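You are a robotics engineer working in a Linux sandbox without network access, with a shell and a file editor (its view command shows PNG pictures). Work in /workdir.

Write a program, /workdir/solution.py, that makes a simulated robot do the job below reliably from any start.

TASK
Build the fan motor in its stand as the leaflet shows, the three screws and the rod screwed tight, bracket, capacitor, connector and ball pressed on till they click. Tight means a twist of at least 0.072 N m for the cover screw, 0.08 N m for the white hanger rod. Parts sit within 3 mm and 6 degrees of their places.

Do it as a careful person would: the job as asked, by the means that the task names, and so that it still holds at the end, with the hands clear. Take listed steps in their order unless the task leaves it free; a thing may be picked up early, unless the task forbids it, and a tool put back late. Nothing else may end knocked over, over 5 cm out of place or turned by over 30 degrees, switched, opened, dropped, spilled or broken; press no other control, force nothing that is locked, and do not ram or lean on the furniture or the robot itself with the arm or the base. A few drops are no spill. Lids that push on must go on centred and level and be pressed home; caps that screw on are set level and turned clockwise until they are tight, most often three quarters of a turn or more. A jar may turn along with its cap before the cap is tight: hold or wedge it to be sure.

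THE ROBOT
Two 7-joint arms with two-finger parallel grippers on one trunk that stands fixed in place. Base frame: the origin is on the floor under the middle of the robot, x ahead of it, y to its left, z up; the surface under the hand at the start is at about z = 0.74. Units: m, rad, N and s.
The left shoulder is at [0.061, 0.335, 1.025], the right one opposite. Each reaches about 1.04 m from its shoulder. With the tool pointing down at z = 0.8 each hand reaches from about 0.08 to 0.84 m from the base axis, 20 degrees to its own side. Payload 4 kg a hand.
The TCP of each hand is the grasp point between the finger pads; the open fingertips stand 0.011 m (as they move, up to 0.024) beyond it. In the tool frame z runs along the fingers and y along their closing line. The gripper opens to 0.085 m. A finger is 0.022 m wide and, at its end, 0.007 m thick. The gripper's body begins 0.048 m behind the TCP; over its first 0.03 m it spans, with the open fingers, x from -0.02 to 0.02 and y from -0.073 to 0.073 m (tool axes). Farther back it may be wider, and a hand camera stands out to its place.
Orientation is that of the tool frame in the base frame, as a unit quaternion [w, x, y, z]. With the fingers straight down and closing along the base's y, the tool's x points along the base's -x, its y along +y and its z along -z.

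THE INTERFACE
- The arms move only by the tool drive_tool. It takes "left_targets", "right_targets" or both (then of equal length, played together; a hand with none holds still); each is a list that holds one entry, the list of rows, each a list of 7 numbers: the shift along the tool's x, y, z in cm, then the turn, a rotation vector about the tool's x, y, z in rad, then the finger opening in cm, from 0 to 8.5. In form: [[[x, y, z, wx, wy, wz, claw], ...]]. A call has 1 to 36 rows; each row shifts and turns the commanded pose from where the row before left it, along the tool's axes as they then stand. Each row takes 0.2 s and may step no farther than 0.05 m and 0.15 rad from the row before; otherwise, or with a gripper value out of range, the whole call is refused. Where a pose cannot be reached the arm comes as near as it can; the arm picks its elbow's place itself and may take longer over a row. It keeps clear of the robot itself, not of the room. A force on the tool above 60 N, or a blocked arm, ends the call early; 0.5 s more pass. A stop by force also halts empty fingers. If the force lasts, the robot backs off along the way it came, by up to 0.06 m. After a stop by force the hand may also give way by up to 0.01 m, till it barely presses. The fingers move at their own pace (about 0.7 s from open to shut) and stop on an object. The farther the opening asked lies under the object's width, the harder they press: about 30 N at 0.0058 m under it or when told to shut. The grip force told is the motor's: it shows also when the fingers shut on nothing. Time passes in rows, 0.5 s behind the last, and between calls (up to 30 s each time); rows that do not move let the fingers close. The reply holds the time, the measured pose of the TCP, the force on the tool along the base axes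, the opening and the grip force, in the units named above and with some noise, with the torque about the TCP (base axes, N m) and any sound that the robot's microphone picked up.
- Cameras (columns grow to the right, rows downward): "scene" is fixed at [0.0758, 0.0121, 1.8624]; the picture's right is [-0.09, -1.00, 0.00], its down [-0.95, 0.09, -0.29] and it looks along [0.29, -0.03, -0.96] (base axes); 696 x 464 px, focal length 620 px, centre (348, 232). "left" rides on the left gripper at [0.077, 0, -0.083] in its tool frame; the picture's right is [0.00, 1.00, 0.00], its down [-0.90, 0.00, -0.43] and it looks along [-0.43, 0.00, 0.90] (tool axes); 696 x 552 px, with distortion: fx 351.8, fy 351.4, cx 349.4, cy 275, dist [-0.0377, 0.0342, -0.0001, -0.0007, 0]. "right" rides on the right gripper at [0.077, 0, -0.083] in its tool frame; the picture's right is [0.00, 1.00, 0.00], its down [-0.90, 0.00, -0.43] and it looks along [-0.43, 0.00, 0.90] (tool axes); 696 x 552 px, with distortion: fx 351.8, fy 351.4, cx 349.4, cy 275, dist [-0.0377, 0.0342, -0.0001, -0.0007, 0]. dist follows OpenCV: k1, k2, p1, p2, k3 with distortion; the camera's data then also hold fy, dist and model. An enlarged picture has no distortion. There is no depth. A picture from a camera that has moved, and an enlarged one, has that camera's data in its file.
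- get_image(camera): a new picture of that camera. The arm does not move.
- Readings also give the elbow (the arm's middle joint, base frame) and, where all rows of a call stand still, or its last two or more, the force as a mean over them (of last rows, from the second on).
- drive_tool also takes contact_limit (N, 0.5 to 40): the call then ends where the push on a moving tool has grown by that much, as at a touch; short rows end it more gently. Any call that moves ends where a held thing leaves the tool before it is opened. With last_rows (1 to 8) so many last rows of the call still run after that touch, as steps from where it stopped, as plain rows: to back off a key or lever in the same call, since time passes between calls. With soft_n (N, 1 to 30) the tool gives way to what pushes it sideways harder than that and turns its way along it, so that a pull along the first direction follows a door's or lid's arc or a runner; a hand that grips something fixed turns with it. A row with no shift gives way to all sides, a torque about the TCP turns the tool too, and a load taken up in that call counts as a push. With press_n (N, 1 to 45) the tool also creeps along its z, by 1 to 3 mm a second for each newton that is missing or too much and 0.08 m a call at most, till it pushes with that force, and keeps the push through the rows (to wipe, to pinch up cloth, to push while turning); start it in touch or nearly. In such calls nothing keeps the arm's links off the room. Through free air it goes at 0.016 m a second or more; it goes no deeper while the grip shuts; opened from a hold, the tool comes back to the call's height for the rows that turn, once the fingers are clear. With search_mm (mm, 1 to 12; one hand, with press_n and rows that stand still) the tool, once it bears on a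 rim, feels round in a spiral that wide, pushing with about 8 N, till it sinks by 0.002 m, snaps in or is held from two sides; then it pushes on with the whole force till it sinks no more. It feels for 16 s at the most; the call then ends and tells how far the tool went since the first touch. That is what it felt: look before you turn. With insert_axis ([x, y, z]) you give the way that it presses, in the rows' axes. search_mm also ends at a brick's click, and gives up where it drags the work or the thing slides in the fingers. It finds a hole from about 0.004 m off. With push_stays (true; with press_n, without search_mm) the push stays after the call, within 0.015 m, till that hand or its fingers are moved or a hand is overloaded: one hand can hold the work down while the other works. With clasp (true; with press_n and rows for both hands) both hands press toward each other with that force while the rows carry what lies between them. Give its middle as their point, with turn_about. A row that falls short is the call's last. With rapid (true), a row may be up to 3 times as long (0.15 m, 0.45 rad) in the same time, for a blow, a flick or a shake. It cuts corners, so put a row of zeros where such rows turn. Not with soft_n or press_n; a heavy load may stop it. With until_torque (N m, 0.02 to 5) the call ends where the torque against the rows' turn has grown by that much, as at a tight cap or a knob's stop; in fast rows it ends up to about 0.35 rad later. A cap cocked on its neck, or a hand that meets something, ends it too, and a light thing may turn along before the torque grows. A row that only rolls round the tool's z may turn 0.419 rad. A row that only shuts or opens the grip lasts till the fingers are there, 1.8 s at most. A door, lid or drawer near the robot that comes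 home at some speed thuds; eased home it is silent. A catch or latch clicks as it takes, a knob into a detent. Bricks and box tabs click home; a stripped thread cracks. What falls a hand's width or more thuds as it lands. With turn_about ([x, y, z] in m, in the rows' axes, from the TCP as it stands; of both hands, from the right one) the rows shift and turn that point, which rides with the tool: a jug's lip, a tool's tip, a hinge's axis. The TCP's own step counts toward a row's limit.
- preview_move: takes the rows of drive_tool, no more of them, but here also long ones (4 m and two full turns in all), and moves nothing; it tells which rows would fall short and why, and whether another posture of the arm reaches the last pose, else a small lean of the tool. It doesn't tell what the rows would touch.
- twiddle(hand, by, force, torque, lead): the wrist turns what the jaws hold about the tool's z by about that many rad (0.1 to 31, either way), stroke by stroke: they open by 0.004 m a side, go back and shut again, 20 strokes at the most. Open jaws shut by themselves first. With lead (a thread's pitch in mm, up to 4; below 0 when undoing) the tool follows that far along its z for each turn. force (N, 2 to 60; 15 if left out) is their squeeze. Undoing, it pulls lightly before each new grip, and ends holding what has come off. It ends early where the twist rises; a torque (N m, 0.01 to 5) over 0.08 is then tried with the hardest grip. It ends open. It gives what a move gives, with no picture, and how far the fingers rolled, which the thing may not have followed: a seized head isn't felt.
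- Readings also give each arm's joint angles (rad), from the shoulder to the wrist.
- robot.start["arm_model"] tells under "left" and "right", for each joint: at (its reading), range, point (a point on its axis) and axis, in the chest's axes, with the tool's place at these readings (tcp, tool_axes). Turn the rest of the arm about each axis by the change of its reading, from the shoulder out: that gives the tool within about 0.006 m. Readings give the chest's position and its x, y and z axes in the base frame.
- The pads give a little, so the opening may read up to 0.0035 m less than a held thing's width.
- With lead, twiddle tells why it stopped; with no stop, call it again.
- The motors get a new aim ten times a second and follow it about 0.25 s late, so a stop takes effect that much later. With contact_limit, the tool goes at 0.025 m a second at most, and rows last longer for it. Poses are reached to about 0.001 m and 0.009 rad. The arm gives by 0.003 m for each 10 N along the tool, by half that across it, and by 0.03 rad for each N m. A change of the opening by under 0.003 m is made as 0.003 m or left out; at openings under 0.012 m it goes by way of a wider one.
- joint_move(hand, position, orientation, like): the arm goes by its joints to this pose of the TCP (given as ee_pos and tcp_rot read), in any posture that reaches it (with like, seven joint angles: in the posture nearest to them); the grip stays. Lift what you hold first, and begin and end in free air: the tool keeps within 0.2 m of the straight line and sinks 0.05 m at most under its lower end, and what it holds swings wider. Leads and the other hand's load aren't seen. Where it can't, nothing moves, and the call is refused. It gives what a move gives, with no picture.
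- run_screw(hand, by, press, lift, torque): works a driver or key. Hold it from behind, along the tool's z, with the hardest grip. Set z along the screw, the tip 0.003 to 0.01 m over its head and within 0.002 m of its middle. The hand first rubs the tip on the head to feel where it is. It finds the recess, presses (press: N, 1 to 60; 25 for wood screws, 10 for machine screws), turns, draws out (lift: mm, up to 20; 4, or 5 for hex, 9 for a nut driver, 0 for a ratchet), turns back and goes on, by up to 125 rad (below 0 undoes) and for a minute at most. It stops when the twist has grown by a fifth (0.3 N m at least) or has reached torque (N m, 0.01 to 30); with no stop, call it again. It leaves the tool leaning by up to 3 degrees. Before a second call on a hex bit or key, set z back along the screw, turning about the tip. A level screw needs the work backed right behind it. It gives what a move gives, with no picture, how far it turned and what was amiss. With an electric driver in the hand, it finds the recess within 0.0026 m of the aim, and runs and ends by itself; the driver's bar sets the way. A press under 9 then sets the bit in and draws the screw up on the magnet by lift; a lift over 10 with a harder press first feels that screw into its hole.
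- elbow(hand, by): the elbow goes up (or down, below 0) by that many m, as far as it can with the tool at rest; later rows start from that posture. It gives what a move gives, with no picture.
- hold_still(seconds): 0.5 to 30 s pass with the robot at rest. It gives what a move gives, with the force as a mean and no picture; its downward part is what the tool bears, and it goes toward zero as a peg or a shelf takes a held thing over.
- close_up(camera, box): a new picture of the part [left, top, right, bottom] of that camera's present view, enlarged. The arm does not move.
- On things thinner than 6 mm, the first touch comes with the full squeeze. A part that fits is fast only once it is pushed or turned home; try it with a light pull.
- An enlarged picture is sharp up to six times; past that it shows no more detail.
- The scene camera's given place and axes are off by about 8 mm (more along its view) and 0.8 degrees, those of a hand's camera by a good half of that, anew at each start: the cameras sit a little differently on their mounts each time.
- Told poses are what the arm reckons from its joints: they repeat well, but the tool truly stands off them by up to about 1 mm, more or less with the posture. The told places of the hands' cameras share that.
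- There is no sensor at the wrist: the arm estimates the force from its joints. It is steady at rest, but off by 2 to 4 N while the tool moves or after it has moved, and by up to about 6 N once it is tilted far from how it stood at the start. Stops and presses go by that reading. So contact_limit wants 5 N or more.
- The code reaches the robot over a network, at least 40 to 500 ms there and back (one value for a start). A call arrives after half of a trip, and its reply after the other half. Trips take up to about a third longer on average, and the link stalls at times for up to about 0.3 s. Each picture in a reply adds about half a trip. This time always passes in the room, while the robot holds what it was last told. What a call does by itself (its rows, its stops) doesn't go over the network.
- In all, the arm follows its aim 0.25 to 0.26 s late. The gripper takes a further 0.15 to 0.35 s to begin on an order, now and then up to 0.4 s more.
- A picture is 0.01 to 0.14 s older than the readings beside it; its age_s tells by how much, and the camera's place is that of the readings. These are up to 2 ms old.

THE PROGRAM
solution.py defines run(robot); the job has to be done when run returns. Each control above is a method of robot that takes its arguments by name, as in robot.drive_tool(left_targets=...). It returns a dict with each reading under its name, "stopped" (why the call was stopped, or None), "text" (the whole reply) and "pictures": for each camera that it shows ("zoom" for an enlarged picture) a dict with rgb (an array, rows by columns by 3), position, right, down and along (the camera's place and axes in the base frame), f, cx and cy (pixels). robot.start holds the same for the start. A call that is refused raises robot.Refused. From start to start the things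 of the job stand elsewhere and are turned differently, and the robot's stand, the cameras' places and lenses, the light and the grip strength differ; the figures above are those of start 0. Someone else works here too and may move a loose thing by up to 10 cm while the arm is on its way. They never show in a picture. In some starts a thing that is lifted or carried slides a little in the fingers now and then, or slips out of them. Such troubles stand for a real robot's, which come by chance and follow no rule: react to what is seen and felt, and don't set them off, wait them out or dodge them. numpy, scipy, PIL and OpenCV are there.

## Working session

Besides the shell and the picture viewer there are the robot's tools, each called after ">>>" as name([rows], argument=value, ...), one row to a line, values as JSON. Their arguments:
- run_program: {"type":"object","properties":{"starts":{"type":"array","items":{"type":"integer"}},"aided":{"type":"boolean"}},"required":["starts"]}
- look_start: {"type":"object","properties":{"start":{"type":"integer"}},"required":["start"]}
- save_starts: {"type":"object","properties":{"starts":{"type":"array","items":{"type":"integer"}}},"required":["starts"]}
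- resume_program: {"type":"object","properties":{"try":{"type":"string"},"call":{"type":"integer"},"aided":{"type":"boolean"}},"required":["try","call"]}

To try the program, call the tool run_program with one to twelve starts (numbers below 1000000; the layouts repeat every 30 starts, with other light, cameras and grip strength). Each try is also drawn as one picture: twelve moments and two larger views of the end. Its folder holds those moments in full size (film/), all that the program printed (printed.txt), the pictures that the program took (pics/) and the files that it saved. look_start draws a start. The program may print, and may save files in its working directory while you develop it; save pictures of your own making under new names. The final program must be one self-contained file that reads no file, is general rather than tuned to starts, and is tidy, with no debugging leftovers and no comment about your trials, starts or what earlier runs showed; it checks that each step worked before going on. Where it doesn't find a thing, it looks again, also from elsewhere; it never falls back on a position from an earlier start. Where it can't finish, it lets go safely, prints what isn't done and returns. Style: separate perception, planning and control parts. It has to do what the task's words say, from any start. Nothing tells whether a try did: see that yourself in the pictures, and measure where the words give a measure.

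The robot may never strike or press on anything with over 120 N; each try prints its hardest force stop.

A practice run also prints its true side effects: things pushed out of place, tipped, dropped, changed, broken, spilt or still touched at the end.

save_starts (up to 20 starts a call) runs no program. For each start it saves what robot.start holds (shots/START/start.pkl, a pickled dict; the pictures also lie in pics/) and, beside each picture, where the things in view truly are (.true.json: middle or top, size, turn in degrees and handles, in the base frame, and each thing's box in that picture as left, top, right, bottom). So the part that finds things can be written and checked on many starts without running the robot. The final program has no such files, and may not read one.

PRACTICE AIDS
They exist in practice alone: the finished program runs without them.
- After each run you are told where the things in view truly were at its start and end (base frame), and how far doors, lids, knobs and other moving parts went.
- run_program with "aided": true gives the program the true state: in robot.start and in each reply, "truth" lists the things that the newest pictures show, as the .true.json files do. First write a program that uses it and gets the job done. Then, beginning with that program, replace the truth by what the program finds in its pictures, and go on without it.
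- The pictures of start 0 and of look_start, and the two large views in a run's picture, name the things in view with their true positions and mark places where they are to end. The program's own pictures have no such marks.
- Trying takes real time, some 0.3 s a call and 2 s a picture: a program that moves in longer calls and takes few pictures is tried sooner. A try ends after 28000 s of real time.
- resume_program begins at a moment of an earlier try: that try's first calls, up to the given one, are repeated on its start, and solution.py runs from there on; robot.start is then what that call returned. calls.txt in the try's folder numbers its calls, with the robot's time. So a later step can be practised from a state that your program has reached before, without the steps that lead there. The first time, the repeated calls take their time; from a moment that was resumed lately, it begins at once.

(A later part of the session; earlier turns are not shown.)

```bash
cd /workdir; cat src/b_solids.py src/c_parts.py
```

```text
# ======================================================================================
# Shapes: solids to keep clear of, edges and colours to look for (figures in mm)
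# ======================================================================================

class Turned:
    """A solid of revolution about its z axis, given by its outline as (radius, height)."""

    CELL = 0.25 * MM
    STRIDES = (np.cumsum(np.minimum(0.3 * 1.35 ** np.arange(45), 6)) + 0.5) * MM

    def __init__(self, *outline, spacing=5):
        outline = np.array(outline, float) * MM
        self.low, self.high = np.array([0, outline[:, 1].min() - 2 * MM]), outline.max(0)
        cells = (outline - self.low) / self.CELL
        inside = np.zeros(cells.max(0).astype(int)[::-1] + 9, np.uint8)
        cv2.fillPoly(inside, [np.round(cells).astype(np.int32)], 1)
        self.table = (ndimage.distance_transform_edt(1 - inside) - ndimage.distance_transform_edt(inside)).T
        self.table = (self.table + inside.T) * self.CELL
        self.skin = np.vstack([ring_points(r, z, spacing * MM) for r, z in along(outline, spacing * MM)])
        across, up = np.array([[-self.high[0], self.high[0]], [self.low[1], self.high[1]]]) / MM
        self.box = Block(across, across, up, spacing=500)

    def distance(self, points):
        cells = np.stack([np.hypot(points[..., 0], points[..., 1]), points[..., 2] - self.low[1]], -1) / self.CELL
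        near = np.clip(np.round(cells), 0, np.array(self.table.shape) - 1).astype(int)
        beyond = np.maximum(np.abs(cells - near) - 0.5, 0) * self.CELL
        here = self.table[near[..., 0], near[..., 1]]
        return np.where(here > 0, np.hypot(here, length(beyond)), here)

    def crossed(self, starts, directions, ends):
        """Which of the rays pass through it before they end."""
        enters, leaves = self.box.passage(starts, directions)
        ray, stride = np.nonzero((self.STRIDES > enters[:, None]) & (self.STRIDES < np.minimum(leaves, ends)[:, None]))
        inside = self.distance(starts[ray] + directions[ray] * self.STRIDES[stride, None]) < -0.2 * MM
        return np.bincount(ray[inside], minlength=len(starts)) > 0


class Block:
    """A box, given by its spans along x, y and z."""

    def __init__(self, *spans, at=Pose(), spacing=5):
        spans = np.sort(np.array(spans, float)) * MM
        self.inverse, self.half = at.inv().shifted(-spans.mean(1)), np.ptp(spans, axis=1) / 2
        counts = np.ceil(2 * self.half / (spacing * MM)).astype(int) + 1
        cells = np.stack(np.meshgrid(*(np.linspace(-1, 1, n) for n in counts)), -1).reshape(-1, 3)
        self.skin = at @ (spans.mean(1) + self.half * cells[np.abs(cells).max(1) == 1])

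    def distance(self, points):
        out = np.abs(self.inverse @ points) - self.half
        return length(np.maximum(out, 0)) + np.minimum(largest(out), 0)

    def passage(self, starts, directions, inset=0.0):
        """How far along each ray it enters and leaves."""
        pace = 1 / (directions @ self.inverse.R.T + 1e-12)
        middle, half = -(self.inverse @ starts) * pace, (self.half - inset) * np.abs(pace)
        return largest(middle - half), -largest(-middle - half)

    def crossed(self, starts, directions, ends):
        enters, leaves = self.passage(starts, directions, 0.45 * MM)
        return np.maximum(enters, 0.8 * MM) < np.minimum(leaves, ends)


def tube(bore, radius, bottom, top):
    return Turned((bore, bottom), (radius, bottom), (radius, top), (bore, top))


def along(corners, spacing):
    """Points along a polyline."""
    return np.vstack([np.linspace(a, b, int(length(b - a) / spacing) + 2)
                      for a, b in zip(corners[:-1], corners[1:])])


def ring_points(radius, height, spacing):
    count = int(max(8, 2 * np.pi * radius / spacing))
    angles = (np.arange(count) + 0.5) * 2 * np.pi / count
    return np.c_[radius * np.cos(angles), radius * np.sin(angles), np.full(count, height)]


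def circle(radius, height, x=0, y=0):
    """An edge, as rows of point and direction."""
    points = ring_points(radius * MM, height * MM, np.sqrt(radius) * 0.4 * MM)
    return np.c_[points + np.array([x, y, 0]) * MM, unit(np.cross(Z, points))]


def segment(start, end):
    start, end = np.array(start) * MM, np.array(end) * MM
    points = np.linspace(start, end, int(2.5 * np.sqrt(length(end - start) / MM)) + 2)[1:-1]
    return np.c_[points, np.tile(unit(end - start), (len(points), 1))]


def frame(xs, ys, height):
    corners = [(xs[0], ys[0], height), (xs[1], ys[0], height), (xs[1], ys[1], height), (xs[0], ys[1], height)]
    return np.vstack([segment(corners[k - 1], corners[k]) for k in range(4)])


def box_edges(half_x, half_y, bottom, top):
    posts = [segment((i * half_x, j * half_y, bottom), (i * half_x, j * half_y, top)) for i in (-1, 1) for j in (-1, 1)]
    return np.vstack([frame((-half_x, half_x), (-half_y, half_y), z) for z in (bottom, top)] + posts)


def thrice(edges):
    """Edges repeated at the three ears."""
    return np.vstack([(edges.reshape(-1, 3) @ turn(Z * angle).T).reshape(-1, 6) for angle in EAR_ANGLES])


def band(height, *radii):
    return np.vstack([ring_points(r * MM, height * MM, r * MM * 0.4) for r in radii])


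def spots(xs, ys, zs):
    return np.array(list(itertools.product(xs, ys, zs)), float) * MM


class Shape:
    """What a thing is like. Paints are (colour, whether it shows, where), from above and from below; limbs are
    the round walls (radius, height, radius, height) whose outline depends on where they are seen from."""

    def __init__(self, name, solids, edges=(), limbs=(), paints=(), underside=(), turns=0, lies=(Pose(),), leans=0,
                 cues=(1, 0.5)):
        self.name, self.solids, self.limbs, self.paints, self.underside = name, solids, limbs, paints, underside
        self.edges = np.vstack([np.zeros((0, 6)), *edges])
        self.turns = turns      # how often it looks the same in a full turn; 0 for a round thing
        self.lies = lies        # how it may rest on a level top at height 0
        self.leans = leans * DEG    # how it typically leans when it has not come to rest flat
        self.cues = cues        # how much its edges and its paints count in telling it
        self.skin = np.vstack([solid.skin for solid in solids])
        self.middle = np.array([0, 0, (self.skin[:, 2].min() + self.skin[:, 2].max()) / 2])
        self.size = length(self.skin - self.middle).max()

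    def distance(self, points):
        return np.min([solid.distance(points) for solid in self.solids], axis=0)

    def hides(self, points, eye):
        """Which of the points this shape hides from the eye."""
        directions, ends = unit(eye - points), length(eye - points) - 40 * MM
        if not np.any(length(np.cross(self.middle - points, directions)) < self.size):
            return np.zeros(len(points), bool)
        return np.any([solid.crossed(points, directions, ends) for solid in self.solids], axis=0)

    def coat(self, pose):
        """The paints by which it is known in a pose. A thing that has fallen over shows its first colour along
        its axis, or beside the print on a flat face, and none of that round its outline."""
        if len(self.lies) == 1 or pose.tilt < 1:
            return self.paints
        if self.underside and pose.tilt > np.pi - 1:
            return self.underside
        side, top = unit(np.cross(pose.R[2], Z)), 2 * self.middle[2]
        heights = np.linspace(0.1, 0.9, 6) * top
        halves = np.outer([np.abs(self.skin[np.abs(self.skin[:, 2] - z) < 3 * MM] @ side).max() for z in heights], side)
        axis, colour, spread = np.outer(heights, Z), self.paints[0][0], 0.86 if self.turns else 0.4
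        return [(colour, True, np.vstack([axis - spread * halves, axis + spread * halves])),
                (colour, False, np.vstack([axis + k * (halves + 3 * MM * side) for k in (-1, 1)])),
                (colour, False, np.array([-4 * MM * Z, (top + 4 * MM) * Z]))]

    def detail(self, point, radius):
        """The same shape with only the edges near a point."""
        shape = copy.copy(self)
        shape.edges, shape.limbs = self.edges[length(self.edges[:, :3] - point) < radius], ()
        return shape

    def outline(self, eye):
        """The edges that can be seen from the eye."""
        edges = [self.edges]
        for r0, z0, r1, z1 in self.limbs:
            facing = (r0 * MM + (r1 - r0) / (z1 - z0) * (eye[2] - z0 * MM)) / max(np.hypot(*eye[:2]), MM)
            if abs(facing) < 0.8:
                for angle in bearing_of(eye) + np.arccos(facing) * np.array([-1, 1]):
                    edges.append(segment(heading(angle) * r0 + Z * z0, heading(angle) * r1 + Z * z1))
        edges = np.vstack(edges)
        end_on = np.abs(np.sum(unit(eye - edges[:, :3]) * edges[:, 3:], axis=1)) > 0.96
        return edges[~end_on & ~self.hides(edges[:, :3], eye)]


UPRIGHT, FALLEN, OVERTURNED, ON_END = 'upright', 'fallen', 'overturned', 'on end'


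class Thing:
    """A shape at a place."""

    def __init__(self, shape, pose, quality=1.0):
        self.shape, self.pose, self.quality = shape, pose, quality
        self.middle = pose @ shape.middle

    def skin(self):
        return self.pose @ self.shape.skin

    def distance(self, points):
        return self.shape.distance(self.pose.inv() @ points)

    def hides(self, points, eye):
        inverse = self.pose.inv()
        return self.shape.hides(inverse @ points, inverse @ eye)

    def lie(self):
        """The way to rest that it is nearest to."""
        if self.shape.turns:
            return max(self.shape.lies, key=lambda lie: lie.R[2] @ self.pose.R[2])
        return min(self.shape.lies, key=lambda lie: abs(lie.tilt - self.pose.tilt))

    @property
    def stance(self):
        if self.shape.turns and abs(self.lie.R[2, 0]) > 0.9:
            return ON_END
        return (UPRIGHT, FALLEN, OVERTURNED)[round(self.lie.tilt / (np.pi / 2))]

    @property
    def footing(self):
        """The frame in which it rests in that way: on the floor, if it does not lean."""
        up = self.pose.R[2]
        spin = 0 if self.shape.turns or self.stance != FALLEN else bearing_of(up) - bearing_of(self.lie.R[2])
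        return self.pose @ upright((0, 0, 0), spin) @ self.lie.inv()


EAR_ANGLES = np.array([0, 120, 240]) * DEG
EAR_RADIUS, EAR_WIDTH = 78 * MM, 16 * MM
BENCH_TOP = 0.74            # roughly; the stand is felt for the true heights
PLATE_HEIGHT, BOARD_HEIGHT, RIM_HEIGHT = 12 * MM, 8 * MM, 41 * MM


def ears(bottom, top):
    return [Block((66, 86.4), (-8, 8), (bottom, top), at=upright((0, 0, 0), angle)) for angle in EAR_ANGLES]


def ear_edges(hole, height):
    sides = [segment((68, y, height), (82, y, height)) for y in (-8, 8)]
    return thrice(np.vstack([circle(hole, height, x=78)] + sides))


def lying(axis, angle, height, middle):
    """A way to rest: turned over about an axis, with its middle (mm up its own z) at that height."""
    R = turn(axis * angle * DEG)
    return Pose((height * Z - R @ Z * middle) * MM, R)


def pocket(near, far, half):
    walls = [((-half - 2, half + 2), (y, y + 2 * np.sign(y - other))) for y, other in ((near, far), (far, near))]
    walls += [((x, x + 2 * np.sign(x)), (near, far)) for x in (-half, half)]
    return [Block(xs, ys, (0, 9)) for xs, ys in walls]


LOWER_COVER = Shape(
    'lower cover',
    [Turned((0, -29), (68, -29), (68, 0), (63.1, 0), (63.1, -7), (55, -7), (44, -24), (22, -24), (22, -16),
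            (18.7, -16), (18.7, -24), (0, -24)), Block((-95, 95), (-95, 95), (-41, -29))] + ears(-29, 0),
    edges=[circle(68, 0), circle(63.1, 0), ear_edges(2.06, 0)],
    paints=[('light', True, band(0, 65.5)), ('light', True, band(-24, 10, 33)), ('light', False, band(-29, 92))],
    turns=3, lies=[Pose(Z * RIM_HEIGHT)])

BEARING = Shape(
    'bearing', [tube(7.5, 17.5, 0, 11)],
    edges=[circle(14.85, 11), circle(10.3, 11)],
    paints=[('blue', True, band(11, 12.7)), ('blue', False, band(11, 5, 20))], leans=20)

RING = Shape(
    'rotor ring', [tube(51, 62, 0, 14)],
    edges=[circle(61.5, 13.8), circle(51.1, 13.8)],
    paints=[('pale', True, band(14, 56.5)), ('pale', False, band(14, 25, 42))], leans=6)

STATOR = Shape(
    'stator', [Turned((0, 0), (7.4, 0), (7.4, 8), (50, 8), (50, 26.4), (45, 30), (10, 30), (10, 33), (7.4, 33),
                      (7.4, 101), (6, 104), (0, 104))],
    edges=[circle(49.7, 26.4), circle(18, 30.4), circle(6, 104)], limbs=[(7.4, 36, 7.4, 100)],
    paints=[('copper', True, band(29, 24, 39)), ('copper', False, band(29, 14, 58)), ('pale', True, band(30, 14))],
    leans=29)

SPACER = Shape(
    'spacer', [tube(7.5, 10.8, 0, 10)],
    edges=[circle(10.55, 9.8), circle(7.75, 9.8), circle(10.7, 0.4)], limbs=[(10.75, 0.5, 10.75, 9.5)],
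    paints=[('brass', True, band(10, 9.2)), ('brass', False, band(5, 17))],
    lies=[Pose(), lying(Y, 90, 10.8, 5)], leans=30)

UPPER_COVER = Shape(
    'upper cover', [Turned((11.3, 0), (67.7, 0), (67.7, 10.2), (62, 13.5), (46, 19.6), (22.5, 24), (22.5, 36.6),
                           (11.3, 36.6))] + ears(0, 10.3),
    edges=[circle(67.45, 10.2), circle(45.8, 19.6), circle(39.8, 20.6), circle(11.3, 36.6), ear_edges(2.7, 10.3)],
    paints=[('pale', True, band(16, 55, 32)), ('brass', True, band(20, 43)), ('pale', False, band(10, 80))],
    turns=3, leans=6)

SCREW = Shape(
    'screw', [Turned((0, 0), (1.9, 0), (2.3, 0.6), (2.3, 15), (4.4, 15), (4.4, 18.2), (3.6, 20), (0, 20))],
    edges=[circle(4.35, 15), circle(3.6, 20), circle(1.9, 0)], limbs=[(2.3, 1, 2.3, 15), (4.35, 15, 4.35, 18.4)],
    paints=[('steel', True, spots([0], [0], [2, 5, 8, 11, 14])), ('steel', True, band(17.5, 1.5)),
            ('steel', False, band(8, 8))],
    lies=[lying(Y, 81, 3.3, 10), Pose()], cues=(0.35, 2.5))

COLLAR = Shape(
    'collar', [tube(7.8, 10.8, 0, 18)],
    edges=[circle(10.65, 17.8), circle(8.1, 17.8), circle(10.7, 0.4)], limbs=[(10.75, 0.5, 10.75, 17.5)],
    paints=[('black', True, band(18, 9.2)), ('black', False, band(9, 19))],
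    lies=[Pose(), lying(Y, 90, 10.8, 9)], leans=20)

BRACKET = Shape(
    'bracket', [Block((-20, 20), (-38, 38), (0, 3)), tube(7.5, 11, 0, 14)] + pocket(17, 35, 17.6)
    + pocket(-17.5, -35, 14.6),
    edges=[circle(10.8, 14), circle(8.05, 14), frame((-19.7, 19.7), (-38, 38), 3.4), frame((-17.6, 17.6), (17, 35), 9),
           frame((-14.6, 14.6), (-35, -17.5), 9), frame((-19.7, 19.7), (-38, 38), 0), circle(7.8, 0)],
    paints=[('lime', True, spots([-15, 15], [-10, 0, 10], [3])), ('lime', True, spots([-8, 8], [-26, 26], [3])),
            ('lime', False, band(3, 48))],
    underside=[('lime', True, spots([-15, 15], [-32, -16, 0, 16, 32], [0])), ('lime', False, band(0, 48))],
    turns=1, lies=[Pose(), lying(X, 180, 7, 7)], leans=12)

CAPACITOR = Shape(
    'capacitor', [Block((-17, 17), (-8, 8), (0, 26))],
    edges=[box_edges(16.8, 7.8, 0.3, 25.6)],
    paints=[('black', True, spots([-14, -7, 0, 7, 14], [-5, 5], [26]))]
    + [('black', False, spots([x], [0], [8, 13, 18])) for x in (-25, 25)],
    underside=[('black', True, spots([-14, -7, 0, 7, 14], [-5, 5], [0])), ('black', False, band(13, 28))],
    turns=2, lies=[Pose(), lying(X, 90, 8, 13), lying(X, 180, 13, 13), lying(Y, 90, 17, 13)], leans=20)

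CONNECTOR = Shape(
    'connector', [Block((-14, 14), (-8, 8), (0, 18))],
    edges=[box_edges(13.8, 7.8, 0.3, 17.6)] + [circle(2.2, 18, x, y) for x in (-9, 0, 9) for y in (-4, 4)],
    paints=[('blue', True, spots([-12.5, -4.5, 4.5, 12.5], [-5, 0, 5], [18])), ('blue', False, band(9, 24))],
    underside=[('blue', True, spots([x], [-4, 4], [0])) for x in (-9, 9)] + [('blue', False, band(9, 24))],
    turns=2, lies=[Pose(), lying(X, 90, 8, 9), lying(X, 180, 9, 9), lying(Y, 90, 14, 9)], leans=20)

ROD = Shape(
    'rod', [Turned((7.5, 0), (14, 0), (14, 30), (10.9, 30), (10.9, 100), (9, 100), (9, 117), (7.9, 118), (0, 118),
                   (0, 25), (7.5, 25))],
    edges=[circle(7.9, 118), circle(10.9, 100), circle(14, 30), circle(14, 0)],
    limbs=[(10.9, 30, 10.9, 100), (14, 0, 14, 30)],
    paints=[('grey', True, band(height, radius)) for height, radius in ((118, 5), (60, 8), (10, 11))]
    + [('grey', False, np.vstack([band(118, 22), band(0, 28)]))],
    lies=[Pose(), lying(Y, 92.5, 12.7, 59)])

BELL = Shape(
    'bell', [Turned((53, 0), (55, 0), (55, 8), (48.9, 43.6), (40, 52), (16, 56), (16, 70), (11.1, 70), (11.1, 52),
                    (46, 43))],
    edges=[circle(15.9, 70), circle(11.25, 70), circle(55, 0.5)], limbs=[(55, 8, 48.9, 43.6)],
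    paints=[('pale', True, band(52, 25, 40)), ('pale', False, band(0, 75)), ('pale', False, band(70, 6))])

BALL = Shape(
    'ball', [Turned((9.2, 0), (17, 0), (23.4, 12), (23.4, 22), (9.2, 22))],
    edges=[circle(23.4, 22), circle(23.4, 12), circle(9.2, 22), circle(9.2, 0)],
    paints=[('black', True, band(22, 13, 20)), ('black', False, band(15, 32))],
    underside=[('black', True, np.vstack([band(0, 13), band(6, 20)])), ('black', False, band(15, 32))],
    lies=[Pose(), lying(X, 180, 11, 11)], leans=12)

STRIP = Shape(
    'screw strip', [Block((-12, 12), (-50, 50), (0, 7))],
    edges=[frame((-12, 12), (-50, 50), 7)] + [circle(2.8, 7, y=y) for y in (-35, 0, 35)],
    paints=[('brown', True, spots([-7, 7], ys, [7])) for ys in ([-47, -42], [42, 47])]
    + [('brown', False, spots([-20, 20], [-30, 0, 30], [0]))],
    turns=2)

ON_RESTS = lying(Y, 85, 17, 0)
DRIVER = Shape(
    'screwdriver', [Turned((0, -103), (2.6, -99), (2.6, -1), (10, -1), (13.3, 5), (12.3, 24), (16.3, 46), (17.2, 58),
                           (16.2, 92), (10, 101), (0, 102)),
                    Block((-73.5, -66), (-23, 23), (0, 8), at=ON_RESTS.inv()),
                    Block((49, 70), (-22, 22), (0, 15), at=ON_RESTS.inv())],
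    edges=[circle(12.3, 24), circle(16.3, 85)],
    limbs=[(2.5, -90, 2.5, 0), (13.3, 6, 12.3, 24), (12.3, 24, 16.3, 46), (17.2, 58, 16.3, 85)],
    paints=[('brass', True, spots([0], [-5, 5], [8, 16, 96])), ('black', True, spots([0], [-7, 7], [40, 55, 70]))],
    lies=[ON_RESTS])

# Where the bench's top lies from the motor. The leaflet stands at its back, and a wall runs along its right end.
BENCH_MIDDLE, BENCH_HALF = np.array([0.04, 0, 0]), np.array([0.255, 0.63, 0])
LEAFLET_PLACE, WALL_DISTANCE = Pose([0.195, 0.078, -RIM_HEIGHT]), 0.637
LEAFLET = Shape('leaflet', [Block((0, 60), (-215, 215), (0, 300), at=Pose(R=turn(Y * 25 * DEG)), spacing=20)])

FULL_OPENING = 85 * MM
CAMERA_ON_TOOL = Pose([0.077, 0, -0.083], np.array([[0, 1, 0], [-0.9028, 0, -0.43], [-0.43, 0, 0.9028]]).T)
WRIST = Turned((0, -360), (48, -360), (48, -76), (0, -76), spacing=25)
FOREARM = Shape('forearm', [Turned((0, -60), (70, -60), (70, 314), (0, 314), spacing=30)])
HAND_CAMERA = Block((30, 105), (-25, 25), (-125, -68), spacing=14)


def finger_length(opening):
    """How far the fingertips stand beyond the TCP."""
    return np.interp(opening / MM, [0, 14, 20, 30, 40, 55, 70, 85], [23.8, 24.1, 24, 23.4, 22.4, 19.9, 16.1, 11]) * MM


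@functools.lru_cache(None)
def gripper_shape(opening_mm):
    half, tip = opening_mm / 2, finger_length(opening_mm * MM) / MM
    span = max(64, half + 31)
    solids = [WRIST, HAND_CAMERA, Block((-20, 20), (-span, span), (-76, -48), spacing=14)]
    for side in (-1, 1):
        solids += [Block((-11, 11), (side * half, side * (half + 7.5)), (tip - 9, tip), spacing=3),
                   Block((-11, 11), (side * half, side * (half + 14.5)), (tip - 35, tip - 9), spacing=5.5),
                   Block((-20, 20), (side * (half + 6), side * (half + 31)), (tip - 58, tip - 35), spacing=10),
                   Block((-20, 20), (side * (half + 6), side * span), (-48, tip - 58), spacing=14)]
    return Shape('gripper', solids)


def gripper(tool, opening):
    return Thing(gripper_shape(round(opening / MM)), tool)
```

```bash
cd /workdir; cat src/d_perception.py
```

```text
# ======================================================================================
# Perception
# ======================================================================================

# Spans of log(red / green), log(blue / green) and log brightness against the picture's median.
COLOURS = {
    'light': ((-0.4, 0.4), (-0.4, 0.4), (0.05, 9)),
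    'pale': ((-0.13, 0.08), (-0.14, 0.2), (-0.15, 9)),
    'grey': ((-0.13, 0.14), (-0.25, 0.2), (-0.7, 9)),
    'black': ((-0.13, 0.09), (-0.1, 0.22), (-9, -0.25)),
    'blue': ((-9, -0.1), (0.3, 9), (-9, 9)),
    'brass': ((0.0, 0.38), (-9, -0.48), (-9, 9)),
    'lime': ((-0.13, 0.1), (-0.6, 0.15), (-0.5, 9)),
    'copper': ((0.33, 9), (-9, 0), (-9, 9)),
    'brown': ((0.12, 0.45), (-0.4, 0), (-9, -0.26)),
    'green': ((-0.4, -0.13), (-0.2, 0.1), (-0.7, 0.7)),
}
COLOUR_BLUR = 0.03, 0.05, 0.1
LEAST_QUALITY, FAIR_QUALITY, GOOD_QUALITY = 0.3, 0.5, 0.65

# How far a thing may be expected to be off, along and about x, y and z.
LOOSE = (5 * MM, 5 * MM, 5 * MM, 0.3, 0.3, 0.3)
LEVEL = (5 * MM, 5 * MM, 0.05 * MM, 0.001, 0.001, 0.3)
BUILT_IN = (MM, MM, 0.01 * MM, 0.0005, 0.0005, 0.02)
REFINED = (0.3 * MM, 0.3 * MM, 0.01 * MM, 0.0005, 0.0005, 0.0001)
HELD = (MM, MM, 0.01 * MM, 0.0005, 0.0005, 0.0005)
SPOTTED = (3 * MM, 3 * MM, 3 * MM, 0.05, 0.05, 0.05)


class View:
    """An enlarged picture with the place of its camera."""

    def __init__(self, picture, camera_error=Pose(), white=np.ones(3), hands=()):
        axes = np.array([picture['right'], picture['down'], picture['along']]).T
        self.told = Pose(picture['position'], orthonormal(axes))
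        self.camera = self.told @ camera_error
        self.focal, self.centre = picture['f'], np.array([picture['cx'], picture['cy']]) - 0.5
        self.rgb = cv2.GaussianBlur(picture['rgb'].astype(np.float32), (0, 0), 0.9)
        self.size = np.array(self.rgb.shape[1::-1])
        self.white, self.hands = white, hands
        self.explain([])

    def project(self, points):
        seen = self.camera.inv() @ points
        return seen[..., :2] / np.maximum(seen[..., 2:], 0.01) * self.focal + self.centre

    def inside(self, pixels):
        u, v = pixels[..., 0], pixels[..., 1]
        return (u > 2) & (v > 2) & (u < self.size[0] - 3) & (v < self.size[1] - 3)

    def pixel_size(self, point):
        return (self.camera.inv() @ point)[2] / self.focal

    def ground(self, pixels, height):
        rays = np.c_[(pixels - self.centre) / self.focal, np.ones(len(pixels))] @ self.camera.R.T
        return self.camera.p + rays * (height - self.camera.p[2]) / np.minimum(rays[:, 2:], -0.3)

    def colour(self, name):
        """How much each pixel is of that colour, from 0 to 1. Steel is what is greyer than its surroundings."""
        if name not in self.maps:
            red, green, blue = cv2.split(np.log((self.rgb + 8) / np.float32(self.white)))
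            if name == 'steel':
                chroma = np.hypot(red - green, blue - green)
                around = cv2.medianBlur(np.uint8(np.minimum(chroma, 1) * 255), 71) / np.float32(255)
                share = np.clip(0.5 + (0.65 * around - chroma) / 0.06, 0, 1)
            else:
                values = red - green, blue - green, green - np.median(green[::4, ::4])
                share = np.prod([np.clip(0.5 + np.minimum(value - low, high - value) / (2 * blur), 0, 1)
                                 for value, (low, high), blur in zip(values, COLOURS[name], COLOUR_BLUR)], 0)
            self.maps[name] = share * self.unexplained
        return self.maps[name]

    def explain(self, things):
        """Takes note of things in the view: they hide edges, and their colours are not those of other things."""
        self.blinds = [thing for thing in [*things, *self.hands] if self.inside(self.project(thing.skin)).any()]
        self.maps, self.unexplained = {}, np.ones(self.rgb.shape[:2], np.uint8)
        for thing in self.blinds:
            if thing.shape is not STRIP and thing not in self.hands:
                pixels = self.project(thing.skin)
                radius = int(3.5 * MM * self.focal / length(thing.middle - self.camera.p))
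                for pixel in pixels[self.inside(pixels)].astype(int).tolist():
                    cv2.circle(self.unexplained, pixel, radius, 0, -1)

    def grain(self, blur):
        """The direction of the edges near each pixel, as the cosine and sine of twice its angle."""
        blur = round(max(blur, 0.8), 1)
        if blur not in self.maps:
            light = np.log(self.rgb + 30)
            dx, dy = cv2.Sobel(light, -1, 1, 0, scale=1 / 8), cv2.Sobel(light, -1, 0, 1, scale=1 / 8)
            xx, yy, xy = (cv2.GaussianBlur(product.sum(2), (0, 0), blur) for product in (dx * dx, dy * dy, dx * dy))
            self.maps[blur] = np.dstack([xx - yy, 2 * xy]) / (xx + yy + 0.025 ** 2)[..., None]
        return self.maps[blur]

    def project_shifted(self, points, shifts):
        seen = np.float32(self.camera.inv() @ points) + np.float32(shifts @ self.camera.R)[:, None]
        return seen[..., :2] * (np.float32(self.focal) / np.maximum(seen[..., 2:], 0.01)) + np.float32(self.centre)

    def paint_score(self, shape, pose, shifts=np.zeros((1, 3))):
        """How well the colours agree with a thing at each of the shifts, from 0 to 1."""
        scores = []
        for name, shows, points in shape.coat(pose):
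            pixels = self.project_shifted(pose @ points, shifts)
            share = sample(self.colour(name), pixels)
            scores.append(((share if shows else 1 - share) * self.inside(pixels)).mean(1))
        return np.prod(scores, axis=0) ** (2 / max(len(scores), 2))

    def edge_score(self, shape, pose, shifts=np.zeros((1, 3)), slack=0.0):
        """The share of a thing's edges that the picture bears out, at each of the shifts."""
        points, directions = self.outline(shape, pose)
        if len(points) < 8:
            return np.zeros(len(shifts))
        du, dv = unit(self.project(points + directions * 0.1 * MM) - self.project(points)).T
        pixels = self.project_shifted(points, shifts)
        grain = sample(self.grain(slack / self.pixel_size(pose.p)), pixels)
        agreement = grain[..., 0] * (dv * dv - du * du) - grain[..., 1] * 2 * du * dv
        return (np.maximum(agreement, 0) ** 2 * self.inside(pixels)).mean(1)

    def outline(self, shape, pose):
        """Points and directions of the edges that this view can show of a thing."""
        edges = shape.outline(pose.inv() @ self.camera.p)
        points, directions = pose @ edges[:, :3], edges[:, 3:] @ pose.R.T
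        clear = np.ones(len(points), bool)
        for blind in self.blinds:
            clear &= ~blind.hides(points, self.camera.p)
        return points[clear], directions[clear]

    def edge_offsets(self, points, directions, reach):
        """How far from each point, across its edge, the picture shows an edge."""
        across = unit(np.cross(directions, points - self.camera.p))
        pixel = self.pixel_size(points.mean(0))
        reach = max(reach / pixel, 2)
        steps = np.arange(-int(reach) - 2, int(reach) + 3)
        pixels = self.project(points[:, None] + across[:, None] * steps[:, None] * pixel)
        profile = sample(self.rgb, pixels)
        slope = length(profile[:, 2:] - profile[:, :-2]) / (profile.mean((1, 2))[:, None] + 30)
        before, here, after = slope[:, :-2], slope[:, 1:-1], slope[:, 2:]
        merit = ((here >= before) & (here > after)) * here * np.exp(-(steps[2:-2] / reach) ** 2)
        best = np.arange(len(points)), merit.argmax(1)
        fine = 0.5 * (before[best] - after[best]) / np.minimum(before[best] - 2 * here[best] + after[best], -1e-6)
        weight = np.clip(merit[best] / 0.1 - 0.3, 0, 1) * self.inside(pixels).all(1)
        return (steps[2:-2][best[1]] + np.clip(fine, -1, 1)) * pixel, across, weight


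def sample(image, pixels):
    flat = np.float32(pixels).reshape(-1, 2)
    rows = np.resize(flat, (len(flat) // 1024 + 1, 1024, 2))
    values = cv2.remap(image, rows, None, cv2.INTER_LINEAR, borderMode=cv2.BORDER_REPLICATE)
    return values.reshape(-1, *image.shape[2:])[:len(flat)].reshape(pixels.shape[:-1] + image.shape[2:])


def fit(shape, pose, views, reach=2 * MM, leeway=LOOSE, axes=np.eye(3)):
    """Moves a thing till its edges lie on those in the views. The leeway says how far it may be
    expected to shift along and to turn about the axes."""
    start, stiffness = pose, (0.3 * MM / np.array(leeway)) ** 2
    for reach in np.geomspace(reach, 0.3 * MM, 7):
        middle = pose @ shape.middle
        rows, offsets, weights = [np.zeros((0, 6))], [[]], [[]]
        for view in views:
            points, directions = view.outline(shape, pose)
            if len(points):
                offset, across, weight = view.edge_offsets(points, directions, reach)
                rows.append(np.c_[across @ axes, np.cross(points - middle, across) @ axes])
                offsets.append(offset)
                weights.append(weight)
        rows, offsets, weights = np.vstack(rows), np.concatenate(offsets), np.concatenate(weights)
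        back = np.r_[(start @ shape.middle - middle) @ axes, turn_vector(start.R @ pose.R.T) @ axes]
        step = np.zeros(6)
        for _ in range(4):
            trust = weights / (1 + ((offsets - rows @ step) / (reach / 3)) ** 2)
            step = np.linalg.solve(rows.T @ (rows * trust[:, None]) + np.diag(stiffness),
                                   rows.T @ (trust * offsets) + stiffness * back)
        pose = pose.turned(turn(axes @ step[3:]), middle).shifted(axes @ step[:3])
    return pose


def evidence(shape, pose, views):
    return np.mean([view.edge_score(shape, pose)[0] for view in views])


def quality(shape, pose, views):
    """How well the views bear a thing out by its edges and its paints, from 0 to 1."""
    def merit(view):
        shown = len(view.outline(shape, pose)[0]) / max(len(shape.outline(pose.inv() @ view.camera.p)), 1)
        edges, paints = np.r_[view.edge_score(shape, pose), view.paint_score(shape, pose)] ** shape.cues
        return shown ** 0.5 * edges * (0.1 + 0.9 * paints)

    return np.mean([merit(view) for view in views])


def grid(low, high, step):
    x, y = np.meshgrid(*(np.arange(low[k], high[k] + step / 2, step) for k in (0, 1)), indexing='ij')
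    return np.c_[x.ravel(), y.ravel(), np.zeros(x.size)]


def cube(reach):
    return np.array(list(itertools.product(np.linspace(-reach, reach, 13), repeat=3)))


def sightings(view, shape, floor, most, near, lies=None):
    """The likeliest places of a shape that rests at the floor's height, near a point (with how far from it):
    first by colour, then by edges."""
    corners = view.ground(view.size * np.array([[0, 0], [0, 1], [1, 0], [1, 1]]), floor)
    coarse, fine = np.clip(shape.size / 5, 2 * MM, 6 * MM), max(0.7 * MM, shape.size / 50)
    low, high = np.maximum(corners.min(0), near[0] - near[1]), np.minimum(corners.max(0), near[0] + near[1])
    places = grid(low, np.maximum(low, high), coarse) + Z * floor
    pixels, across = view.project(places), int(2.5 * shape.size / view.pixel_size(places.mean(0)))
    nearby = cv2.blur(view.colour(shape.paints[0][0]), (across, across))
    places = places[view.inside(pixels) & (sample(nearby, pixels) > 0.015)]
    nudges = grid(-coarse * np.ones(2), coarse * np.ones(2), fine)
    found = []
    for lie in (lies or shape.lies) if len(places) else ():
        period = 2 * np.pi if Thing(shape, lie).stance == FALLEN else 2 * np.pi / shape.turns if shape.turns else 0
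        count = int(period * shape.size / (2 * coarse)) + 1
        yaws = np.arange(count) * period / count
        scores = np.array([view.paint_score(shape, upright((0, 0, 0), yaw) @ lie, places) for yaw in yaws])
        for _ in range(most):
            best = scores.max(0).argmax()
            place, fitness = places[best], scores[:, best].copy()
            if fitness.max() < 0.25:
                break
            scores[:, length(places - place) < max(0.8 * shape.size, 3 * coarse)] = 0
            steps = int(coarse / fine) + 1 if period else 1
            trials = []
            for yaw in yaws[fitness >= 0.7 * fitness.max()]:
                for offset in ((np.arange(steps) + 0.5) / steps - 0.5) * period / count:
                    pose = upright(place, yaw + offset) @ lie
                    score = view.edge_score(shape, pose, nudges, fine / 2) + 0.3 * view.paint_score(shape, pose, nudges)
                    trials.append((score.max(), pose.shifted(nudges[score.argmax()])))
            found.append(max(trials, key=lambda trial: trial[0])[1])
    return found


def fitted(shape, start, views, reach, leeway=LOOSE, axes=np.eye(3)):
    pose = fit(shape, start, views, reach, leeway, axes)
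    return Thing(shape, pose, quality(shape, pose, views))


def settle(shape, pose, views, bench):
    """Fits a loose thing: level on a board or on the bare bench, or leaning if that explains the views better."""
    pivot, footing = pose @ shape.coat(pose)[0][2].mean(0), Thing(shape, pose).footing
    sight = (pivot - views[0].camera.p) / (pivot - views[0].camera.p)[2]
    flatten = swing(footing.axis, Z)
    level, footing = pose.turned(flatten, pivot), footing.turned(flatten, pivot)
    around = views[0].project((pose @ shape.middle) * [1, 1, 0] + ring_points(shape.size + 3 * MM, bench, 2 * MM))
    green, uncovered = (sample(image, around).mean() for image in (views[0].colour('green'), views[0].unexplained))
    bare = float(green / max(uncovered, 0.7))
    floors = [bench + BOARD_HEIGHT] * (bare < 0.9) + [bench] * (bare > 0.2)
    best = finest(fitted(shape, level.shifted(sight * (floor - footing.p[2])), views, 2 * MM, LEVEL)
                  for floor in floors)
    if shape.leans and 0.03 < best.quality < (0.8 if bare > 0.1 else 0.45):
        bearings = np.linspace(0, 2 * np.pi, max(8, int(shape.size / (3 * MM))), endpoint=False)
        starts = [pose] + [level.turned(turn(heading(bearing) * shape.leans), pivot) for bearing in bearings]
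        tilted = finest(fitted(shape, start, views, max(2 * MM, shape.size / 20)) for start in starts)
        if tilted.quality > best.quality + 0.07:
            return tilted
    return best


def measure(thing, views, bench, others):
    """A loose thing as close views show it; if they do not bear it out well, the best match near its place.
    Clear edges bear out any thing but a screw, even where the light falsifies its colour."""
    shape, floor, reach = thing.shape, bench + BOARD_HEIGHT, 20 * MM + thing.shape.size
    seen = [settle(shape, thing.pose, views, bench)]
    if seen[0].quality < 0.75:
        seen += [settle(shape, pose, views, bench) for view in views
                 for pose in sightings(view, shape, floor, 1 + (len(shape.lies) > 1), (thing.middle, reach))]
    believable = plausible if plausible(thing, others) else possible
    best = finest(match for match in seen if believable(match, others))
    if best and shape.leans and 0.2 < best.quality < GOOD_QUALITY:
        askew = fitted(shape, perched(shape, best.pose, views).pose, views, 0.6 * MM)
        best = askew if askew.quality > best.quality + 0.15 else best
    if best and (best.quality > LEAST_QUALITY or (shape is not SCREW and evidence(shape, best.pose, views) > 0.55)):
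        return best
    return None


def finest(things):
    return max(things, key=lambda thing: thing.quality, default=None)


def spot(shape, guess, views, reach, turns=()):
    """Finds a thing in mid-air or on other things. It is within reach of the guess, or of the guess after
    one of the turns."""
    shifts, trials = cube(reach), []
    for vector in [0 * Z, *turns]:
        pose = guess.turned(turn(vector), guess @ shape.middle)
        scores = sum(view.edge_score(shape, pose, shifts, reach / 12) for view in views)
        pose = fit(shape, pose.shifted(shifts[scores.argmax()]), views, reach / 5, SPOTTED)
        trials.append(Thing(shape, pose, evidence(shape, pose, views) - 0.06 * bool(trials)))
    return finest(trials)


def swings(axis):
    """The turns that a thing may have made between the pads."""
    return [axis * angle * DEG for angle in (-24, -12, 12, 24)]


def perched(shape, guess, views):
    """Finds a part that rests on the motor or its stand, maybe askew."""
    tilts = [heading(k * np.pi / 2) * min(0.25, 5 * MM / shape.size) for k in range(4)]
    return spot(shape, guess, views, 9 * MM, tilts)


def reconciled(thing, own, side):
    """The two arms disagree a little on where things are. Gives both views, the one from the side shifted so
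    that its line of sight to the thing meets the other's."""
    shifts, across = cube(3 * MM), unit(np.cross(own.camera.p - thing.middle, side.camera.p - thing.middle))
    here, there = (shifts[np.argmax(view.edge_score(thing.shape, thing.pose, shifts, 0.25 * MM) - 15 * length(shifts))]
                   for view in (own, side))
    side = copy.copy(side)
    side.camera = side.camera.shifted(across * np.clip((here - there) @ across, -2 * MM, 2 * MM))
    return [own, side]


def held_pose(thing, tool, views):
    """Where a thing is between the fingers. The first view, the hand's own, tells that best, but not whether the
    thing has slid along the fingers or swung between them. A view from the side does, unless it is very little."""
    shape, pose = thing.shape, thing.pose
    seen = spot(shape, pose, reconciled(thing, *views) if len(views) > 1 else views, 3 * MM)
    if seen.quality < GOOD_QUALITY:
        seen = max(seen, spot(shape, pose, views, 7 * MM, swings(tool.R[:, 1])),
                   key=lambda trial: trial.quality + 0.04 * (trial is seen))
    if seen.quality < FAIR_QUALITY:
        drops = np.arange(13 * MM, thing.skin[:, 2].max() - tool.p[2] + finger_length(0), 13 * MM)
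        seen = max([seen, *(spot(shape, pose.shifted(-Z * drop), views, 7 * MM) for drop in drops)],
                   key=lambda trial: trial.quality + 0.1 * (trial is seen))
    if len(views) > 1 and seen.quality > LEAST_QUALITY:
        swung, slid = seen.pose.R @ pose.R.T, (seen.middle - thing.middle) @ tool.R
        if length(turn_vector(swung)) * shape.size > 0.8 * MM:
            pose = pose.turned(swung, thing.middle)
        pose = pose.shifted(tool.R @ (slid * [1, 1, abs(slid[2]) > 1.2 * MM]))
    return fit(shape, pose, views[:1], 1.2 * MM, HELD, tool.R)


def turned_round(thing, views, sweep):
    """Roughly where a part of the motor is that may have turned about its axis by up to the sweep."""
    shifts, step = grid(-2 * MM * np.ones(2), 2 * MM * np.ones(2), 0.5 * MM), 0.8 * MM / thing.shape.size
    trials = []
    for angle in np.arange(-int(sweep / step), int(sweep / step) + 1) * step:
        pose = thing.pose @ upright((0, 0, 0), angle)
        scores = np.mean([view.edge_score(thing.shape, pose, shifts, 0.3 * MM) for view in views], 0)
        scores -= 0.2 * abs(angle) + 5 * length(shifts)
        trials.append((scores.max(), pose.shifted(shifts[scores.argmax()])))
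    return max(trials, key=lambda trial: trial[0])[1]


def screw_head(screw, view):
    """Where a screw in the motor is, seen from above."""
    shifts = grid(-2.5 * MM * np.ones(2), 2.5 * MM * np.ones(2), 0.25 * MM)
    start = screw.shifted(shifts[view.edge_score(SCREW, screw, shifts, 0.15 * MM).argmax()])
    return fit(SCREW, start, [view], 0.5 * MM, BUILT_IN)


def likeness(screw, before, after):
    """How alike two views from one place show the cross in a screw's head: near 1 if it has not turned."""
    top = screw.p + Z * 20 * MM
    disc = np.vstack([ring_points(radius * MM, 0, 0.15 * MM) for radius in np.arange(0.6, 2.5, 0.2)])
    shifts = grid(-0.8 * MM * np.ones(2), 0.8 * MM * np.ones(2), 0.08 * MM)
    old = sample(before.rgb, before.project(top + disc)).mean(-1)
    new = sample(after.rgb, after.project_shifted(top + disc, shifts)).mean(-1)
    return np.max(unit(new - new.mean(1, keepdims=True)) @ unit(old - old.mean()))


def looks_seated(thing, views):
    """Whether the views bear a part out where it is to be, and not better higher up or askew."""
    free = fit(thing.shape, thing.pose, views)
    astray = abs(free.p[2] - thing.pose.p[2]) > 1.8 * MM or free.tilt > 5 * DEG
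    there, elsewhere = (evidence(thing.shape, pose, views) for pose in (thing.pose, free))
    return there > LEAST_QUALITY and not (astray and elsewhere > there + 0.12)


def recognise(views, shapes, motor, known):
    """The things of these shapes that the views show on the bench, beside the known ones. Large things come
    first, so that no part of one is taken for a small thing."""
    found, bench, area = [], motor.p[2] - RIM_HEIGHT, (motor.p + BENCH_MIDDLE, BENCH_HALF)
    for shape in sorted(set(shapes), key=lambda shape: -shape.size):
        count, others, candidates, chosen = shapes.count(shape), [*known, *found], [], []
        for view in views:
            view.explain(others)
        for lie in shape.lies:
            if len(chosen) == count and chosen[-1].quality > GOOD_QUALITY:
                break
            candidates += [settle(shape, pose, [view], bench) for view in views
                           for pose in sightings(view, shape, bench + BOARD_HEIGHT, count + 2, area, [lie])
                           if plausible(Thing(shape, pose), others)]
            chosen = []
            for thing in sorted(candidates, key=lambda thing: -thing.quality):
                if len(chosen) < count and thing.quality > LEAST_QUALITY and plausible(thing, others + chosen):
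                    chosen.append(thing)
        found += chosen
    return found


def find_on_stand(views, shape, motor, known):
    """A thing that has fallen onto the stand or into the motor, in a list; or an empty list."""
    for view in views:
        view.explain([])
    floors = motor.p[2] + np.array([PLATE_HEIGHT - RIM_HEIGHT, -20 * MM, 0, 25 * MM, 55 * MM])
    guesses = [pose for view in views for floor in floors for pose in sightings(view, shape, floor, 2, (motor.p, 0.1))]
    guesses = sorted(guesses, key=lambda pose: -evidence(shape, pose, views))[:8]
    things = [perched(shape, guess, views) for guess in guesses]
    alike, unlike = ([other for other in known if (other.shape is shape) == same] for same in (True, False))
    best = finest(thing for thing in things if plausible(thing, alike) and rests_on(thing, unlike))
    return [best] if best and best.quality > FAIR_QUALITY else []


def rests_on(thing, others):
    """Whether a thing touches the others without sinking into them."""
    gaps = np.min([other.distance(thing.skin) for other in others], axis=0)
    return gaps.min() < 3 * MM and (gaps < -1.5 * MM).mean() < 0.1


def possible(thing, others):
    return not any(clash(thing, other) for other in others)


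def plausible(thing, others):
    """Whether a thing may well be where it seems to be. Many a speck looks like a standing screw, but
    a screw does not land on its tip."""
    if thing.shape is SCREW and thing.stance == UPRIGHT:
        if not any(other.shape is STRIP and other.distance(thing.pose.p) < 5 * MM for other in others):
            return False
    return possible(thing, others)


def clash(a, b):
    """Whether two things would take up the same room."""
    if a.shape is b.shape:
        return length(a.middle - b.middle) < 0.8 * a.shape.size
    if {a.shape, b.shape} == {SCREW, STRIP} or length(a.middle - b.middle) > a.shape.size + b.shape.size:
        return False
    small, large = sorted((a, b), key=lambda thing: thing.shape.size)
    above = small.middle + Z * np.arange(0, 0.06, 3 * MM)[:, None]
    return large.distance(above).min() < 0 or (large.distance(small.skin) < -MM).mean() > 0.15


def turned_over(thing, axis, angle):
    """A box that is the same after a half turn about its z, turned about one of its own axes."""
    pose = thing.pose.turned(turn(thing.pose.R @ axis * angle), thing.middle)
    twins = (Thing(thing.shape, pose @ upright((0, 0, 0), yaw), thing.quality) for yaw in (0, np.pi))
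    return max(twins, key=lambda twin: twin.lie.R[2] @ twin.pose.R[2])


def facing(view, thing, normal):
    """How squarely a view shows the face of a thing that has this normal in the thing's frame."""
    return unit(view.camera.p - thing.middle) @ thing.pose.R @ normal


def turned_by_its_print(thing, views):
    """The capacitor's larger line of print is the one nearer to its top."""
    view, side = max(itertools.product(views, (-1, 1)), key=lambda pair: facing(pair[0], thing, pair[1] * Y))
    face = spots(np.arange(-13, 13, 0.25), [8 * side], np.linspace(3, 23, 100))
    ink = sample(view.rgb[..., 1], view.project(thing.pose @ face)).reshape(-1, 100).std(0)
    rows = np.flatnonzero(ink > 0.5 * ink.max())
    return thing if np.diff(rows, append=0).argmax() < len(rows) / 2 else turned_over(thing, Y, np.pi)


def turned_by_its_contacts(thing, views):
    """The connector's long faces differ only in the contacts on its top, which are specks that are less blue than
    their surroundings. Where the views show none, the top is a face that they do not show."""
    face = spots(np.arange(-11, 12), np.arange(-6, 7), [18])

    def contacts(trial):
        view = max(views, key=lambda view: facing(view, trial, Z))
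        if facing(view, trial, Z) < 0.25:
            return 0.06 + 0.01 * evidence(CONNECTOR, trial.pose, views)
        blueness = cv2.GaussianBlur(np.log((view.rgb[..., 2] + 8) / (view.rgb[..., 0] + 8)), (0, 0), 1)
        patch = np.ones((int(5.5 * MM / view.pixel_size(trial.middle)),) * 2, np.uint8)
        specks = np.float32(cv2.morphologyEx(blueness, cv2.MORPH_BLACKHAT, patch) > 0.35)
        return sample(specks, view.project(trial.pose @ face)).mean()

    return max((turned_over(thing, X, k * np.pi / 2) for k in range(4)), key=contacts)


class Ground:
    """The top of the bench and of the boards near a thing: what does not show green is taken for a board."""

    def __init__(self, view, point, bench):
        self.bench, self.low = bench, point[:2] - 50 * MM
        cells = grid(self.low, self.low + 100 * MM, MM) + Z * (bench + BOARD_HEIGHT)
        bare = sample(view.colour('green'), view.project(cells)).reshape(101, 101) > 0.5
        self.gap = np.pad(ndimage.distance_transform_edt(ndimage.median_filter(bare, 3)), 1) * MM

    def distance(self, points):
        gap = self.gap[tuple(np.clip(np.round((points[:, :2] - self.low) / MM).astype(int) + 1, 0, 102).T)]
        above = points[:, 2] - self.bench - BOARD_HEIGHT
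        return np.minimum(np.where(gap > 0, np.hypot(gap, np.maximum(above, 0)), above), above + BOARD_HEIGHT)


class Level:
    """Level ground."""

    def __init__(self, height):
        self.height = height

    def distance(self, points):
        return points[:, 2] - self.height


def find_stand(view, bench, near=(0 * Z, np.inf)):
    """The lower cover, as a camera sees it that may sit some millimetres off its told place."""
    starts = [pose for guess in sightings(view, LOWER_COVER, bench, 2, near) for depth in range(-28, 29, 7)
              for pose in sightings(view, LOWER_COVER, bench + depth * MM, 1, (guess.p, 18 * MM))]
    stand = finest(fitted(LOWER_COVER, start, [view], 3 * MM, LOOSE[:3] + LEVEL[3:]) for start in starts)
    stand = stand and fitted(LOWER_COVER, stand.pose, [view], 1.2 * MM)
    if stand is None or stand.quality < GOOD_QUALITY or stand.pose.tilt > 3.5 * DEG:
        return None
    return first_ear_ahead(stand.pose)


def first_ear_ahead(cover):
    """A cover's pose, with the ear that points away from the robot counted as its first."""
    return cover @ upright((0, 0, 0), wrap(cover.yaw, EAR_ANGLES[1]) - cover.yaw)


def calibrate(sights, rim=None):
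    """How a camera sits off its told place, from its views and where the lower cover seems to be in them; where
    that cover is; and how far the views disagree. The height of the rim, if known, settles what they leave open."""
    views, stands = zip(*sights)
    marks = np.array([heading(angle) * EAR_RADIUS for angle in EAR_ANGLES])
    seen = [(view.camera.inv() @ stand) @ marks for view, stand in zip(views, stands)]

    def unpack(x):
        return Pose(x[:3], turn(x[3:6])), upright([x[6], x[7], rim or x[8]], x[9])

    def misses(x):
        error, cover = unpack(x)
        return np.concatenate([((view.told @ error) @ points - cover @ marks).ravel()
                               for view, points in zip(views, seen)] + [x[:3] * 0.02, x[3:6] * 0.04])

    result = least_squares(misses, np.r_[np.zeros(6), stands[0].p, stands[0].yaw], x_scale=MM)
    return *unpack(result.x), np.abs(result.fun[:-6]).max()


def white_of(sights):
    """The colour that white has in a camera's pictures, from the lower cover's rim where it does not glare."""
    rim = np.vstack([sample(view.rgb, view.project(stand @ band(0, 65.5))) for view, stand in sights])
    rim = np.median(rim[largest(rim) <= max(245, np.percentile(largest(rim), 20))], 0)
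    return rim / rim[1]
```

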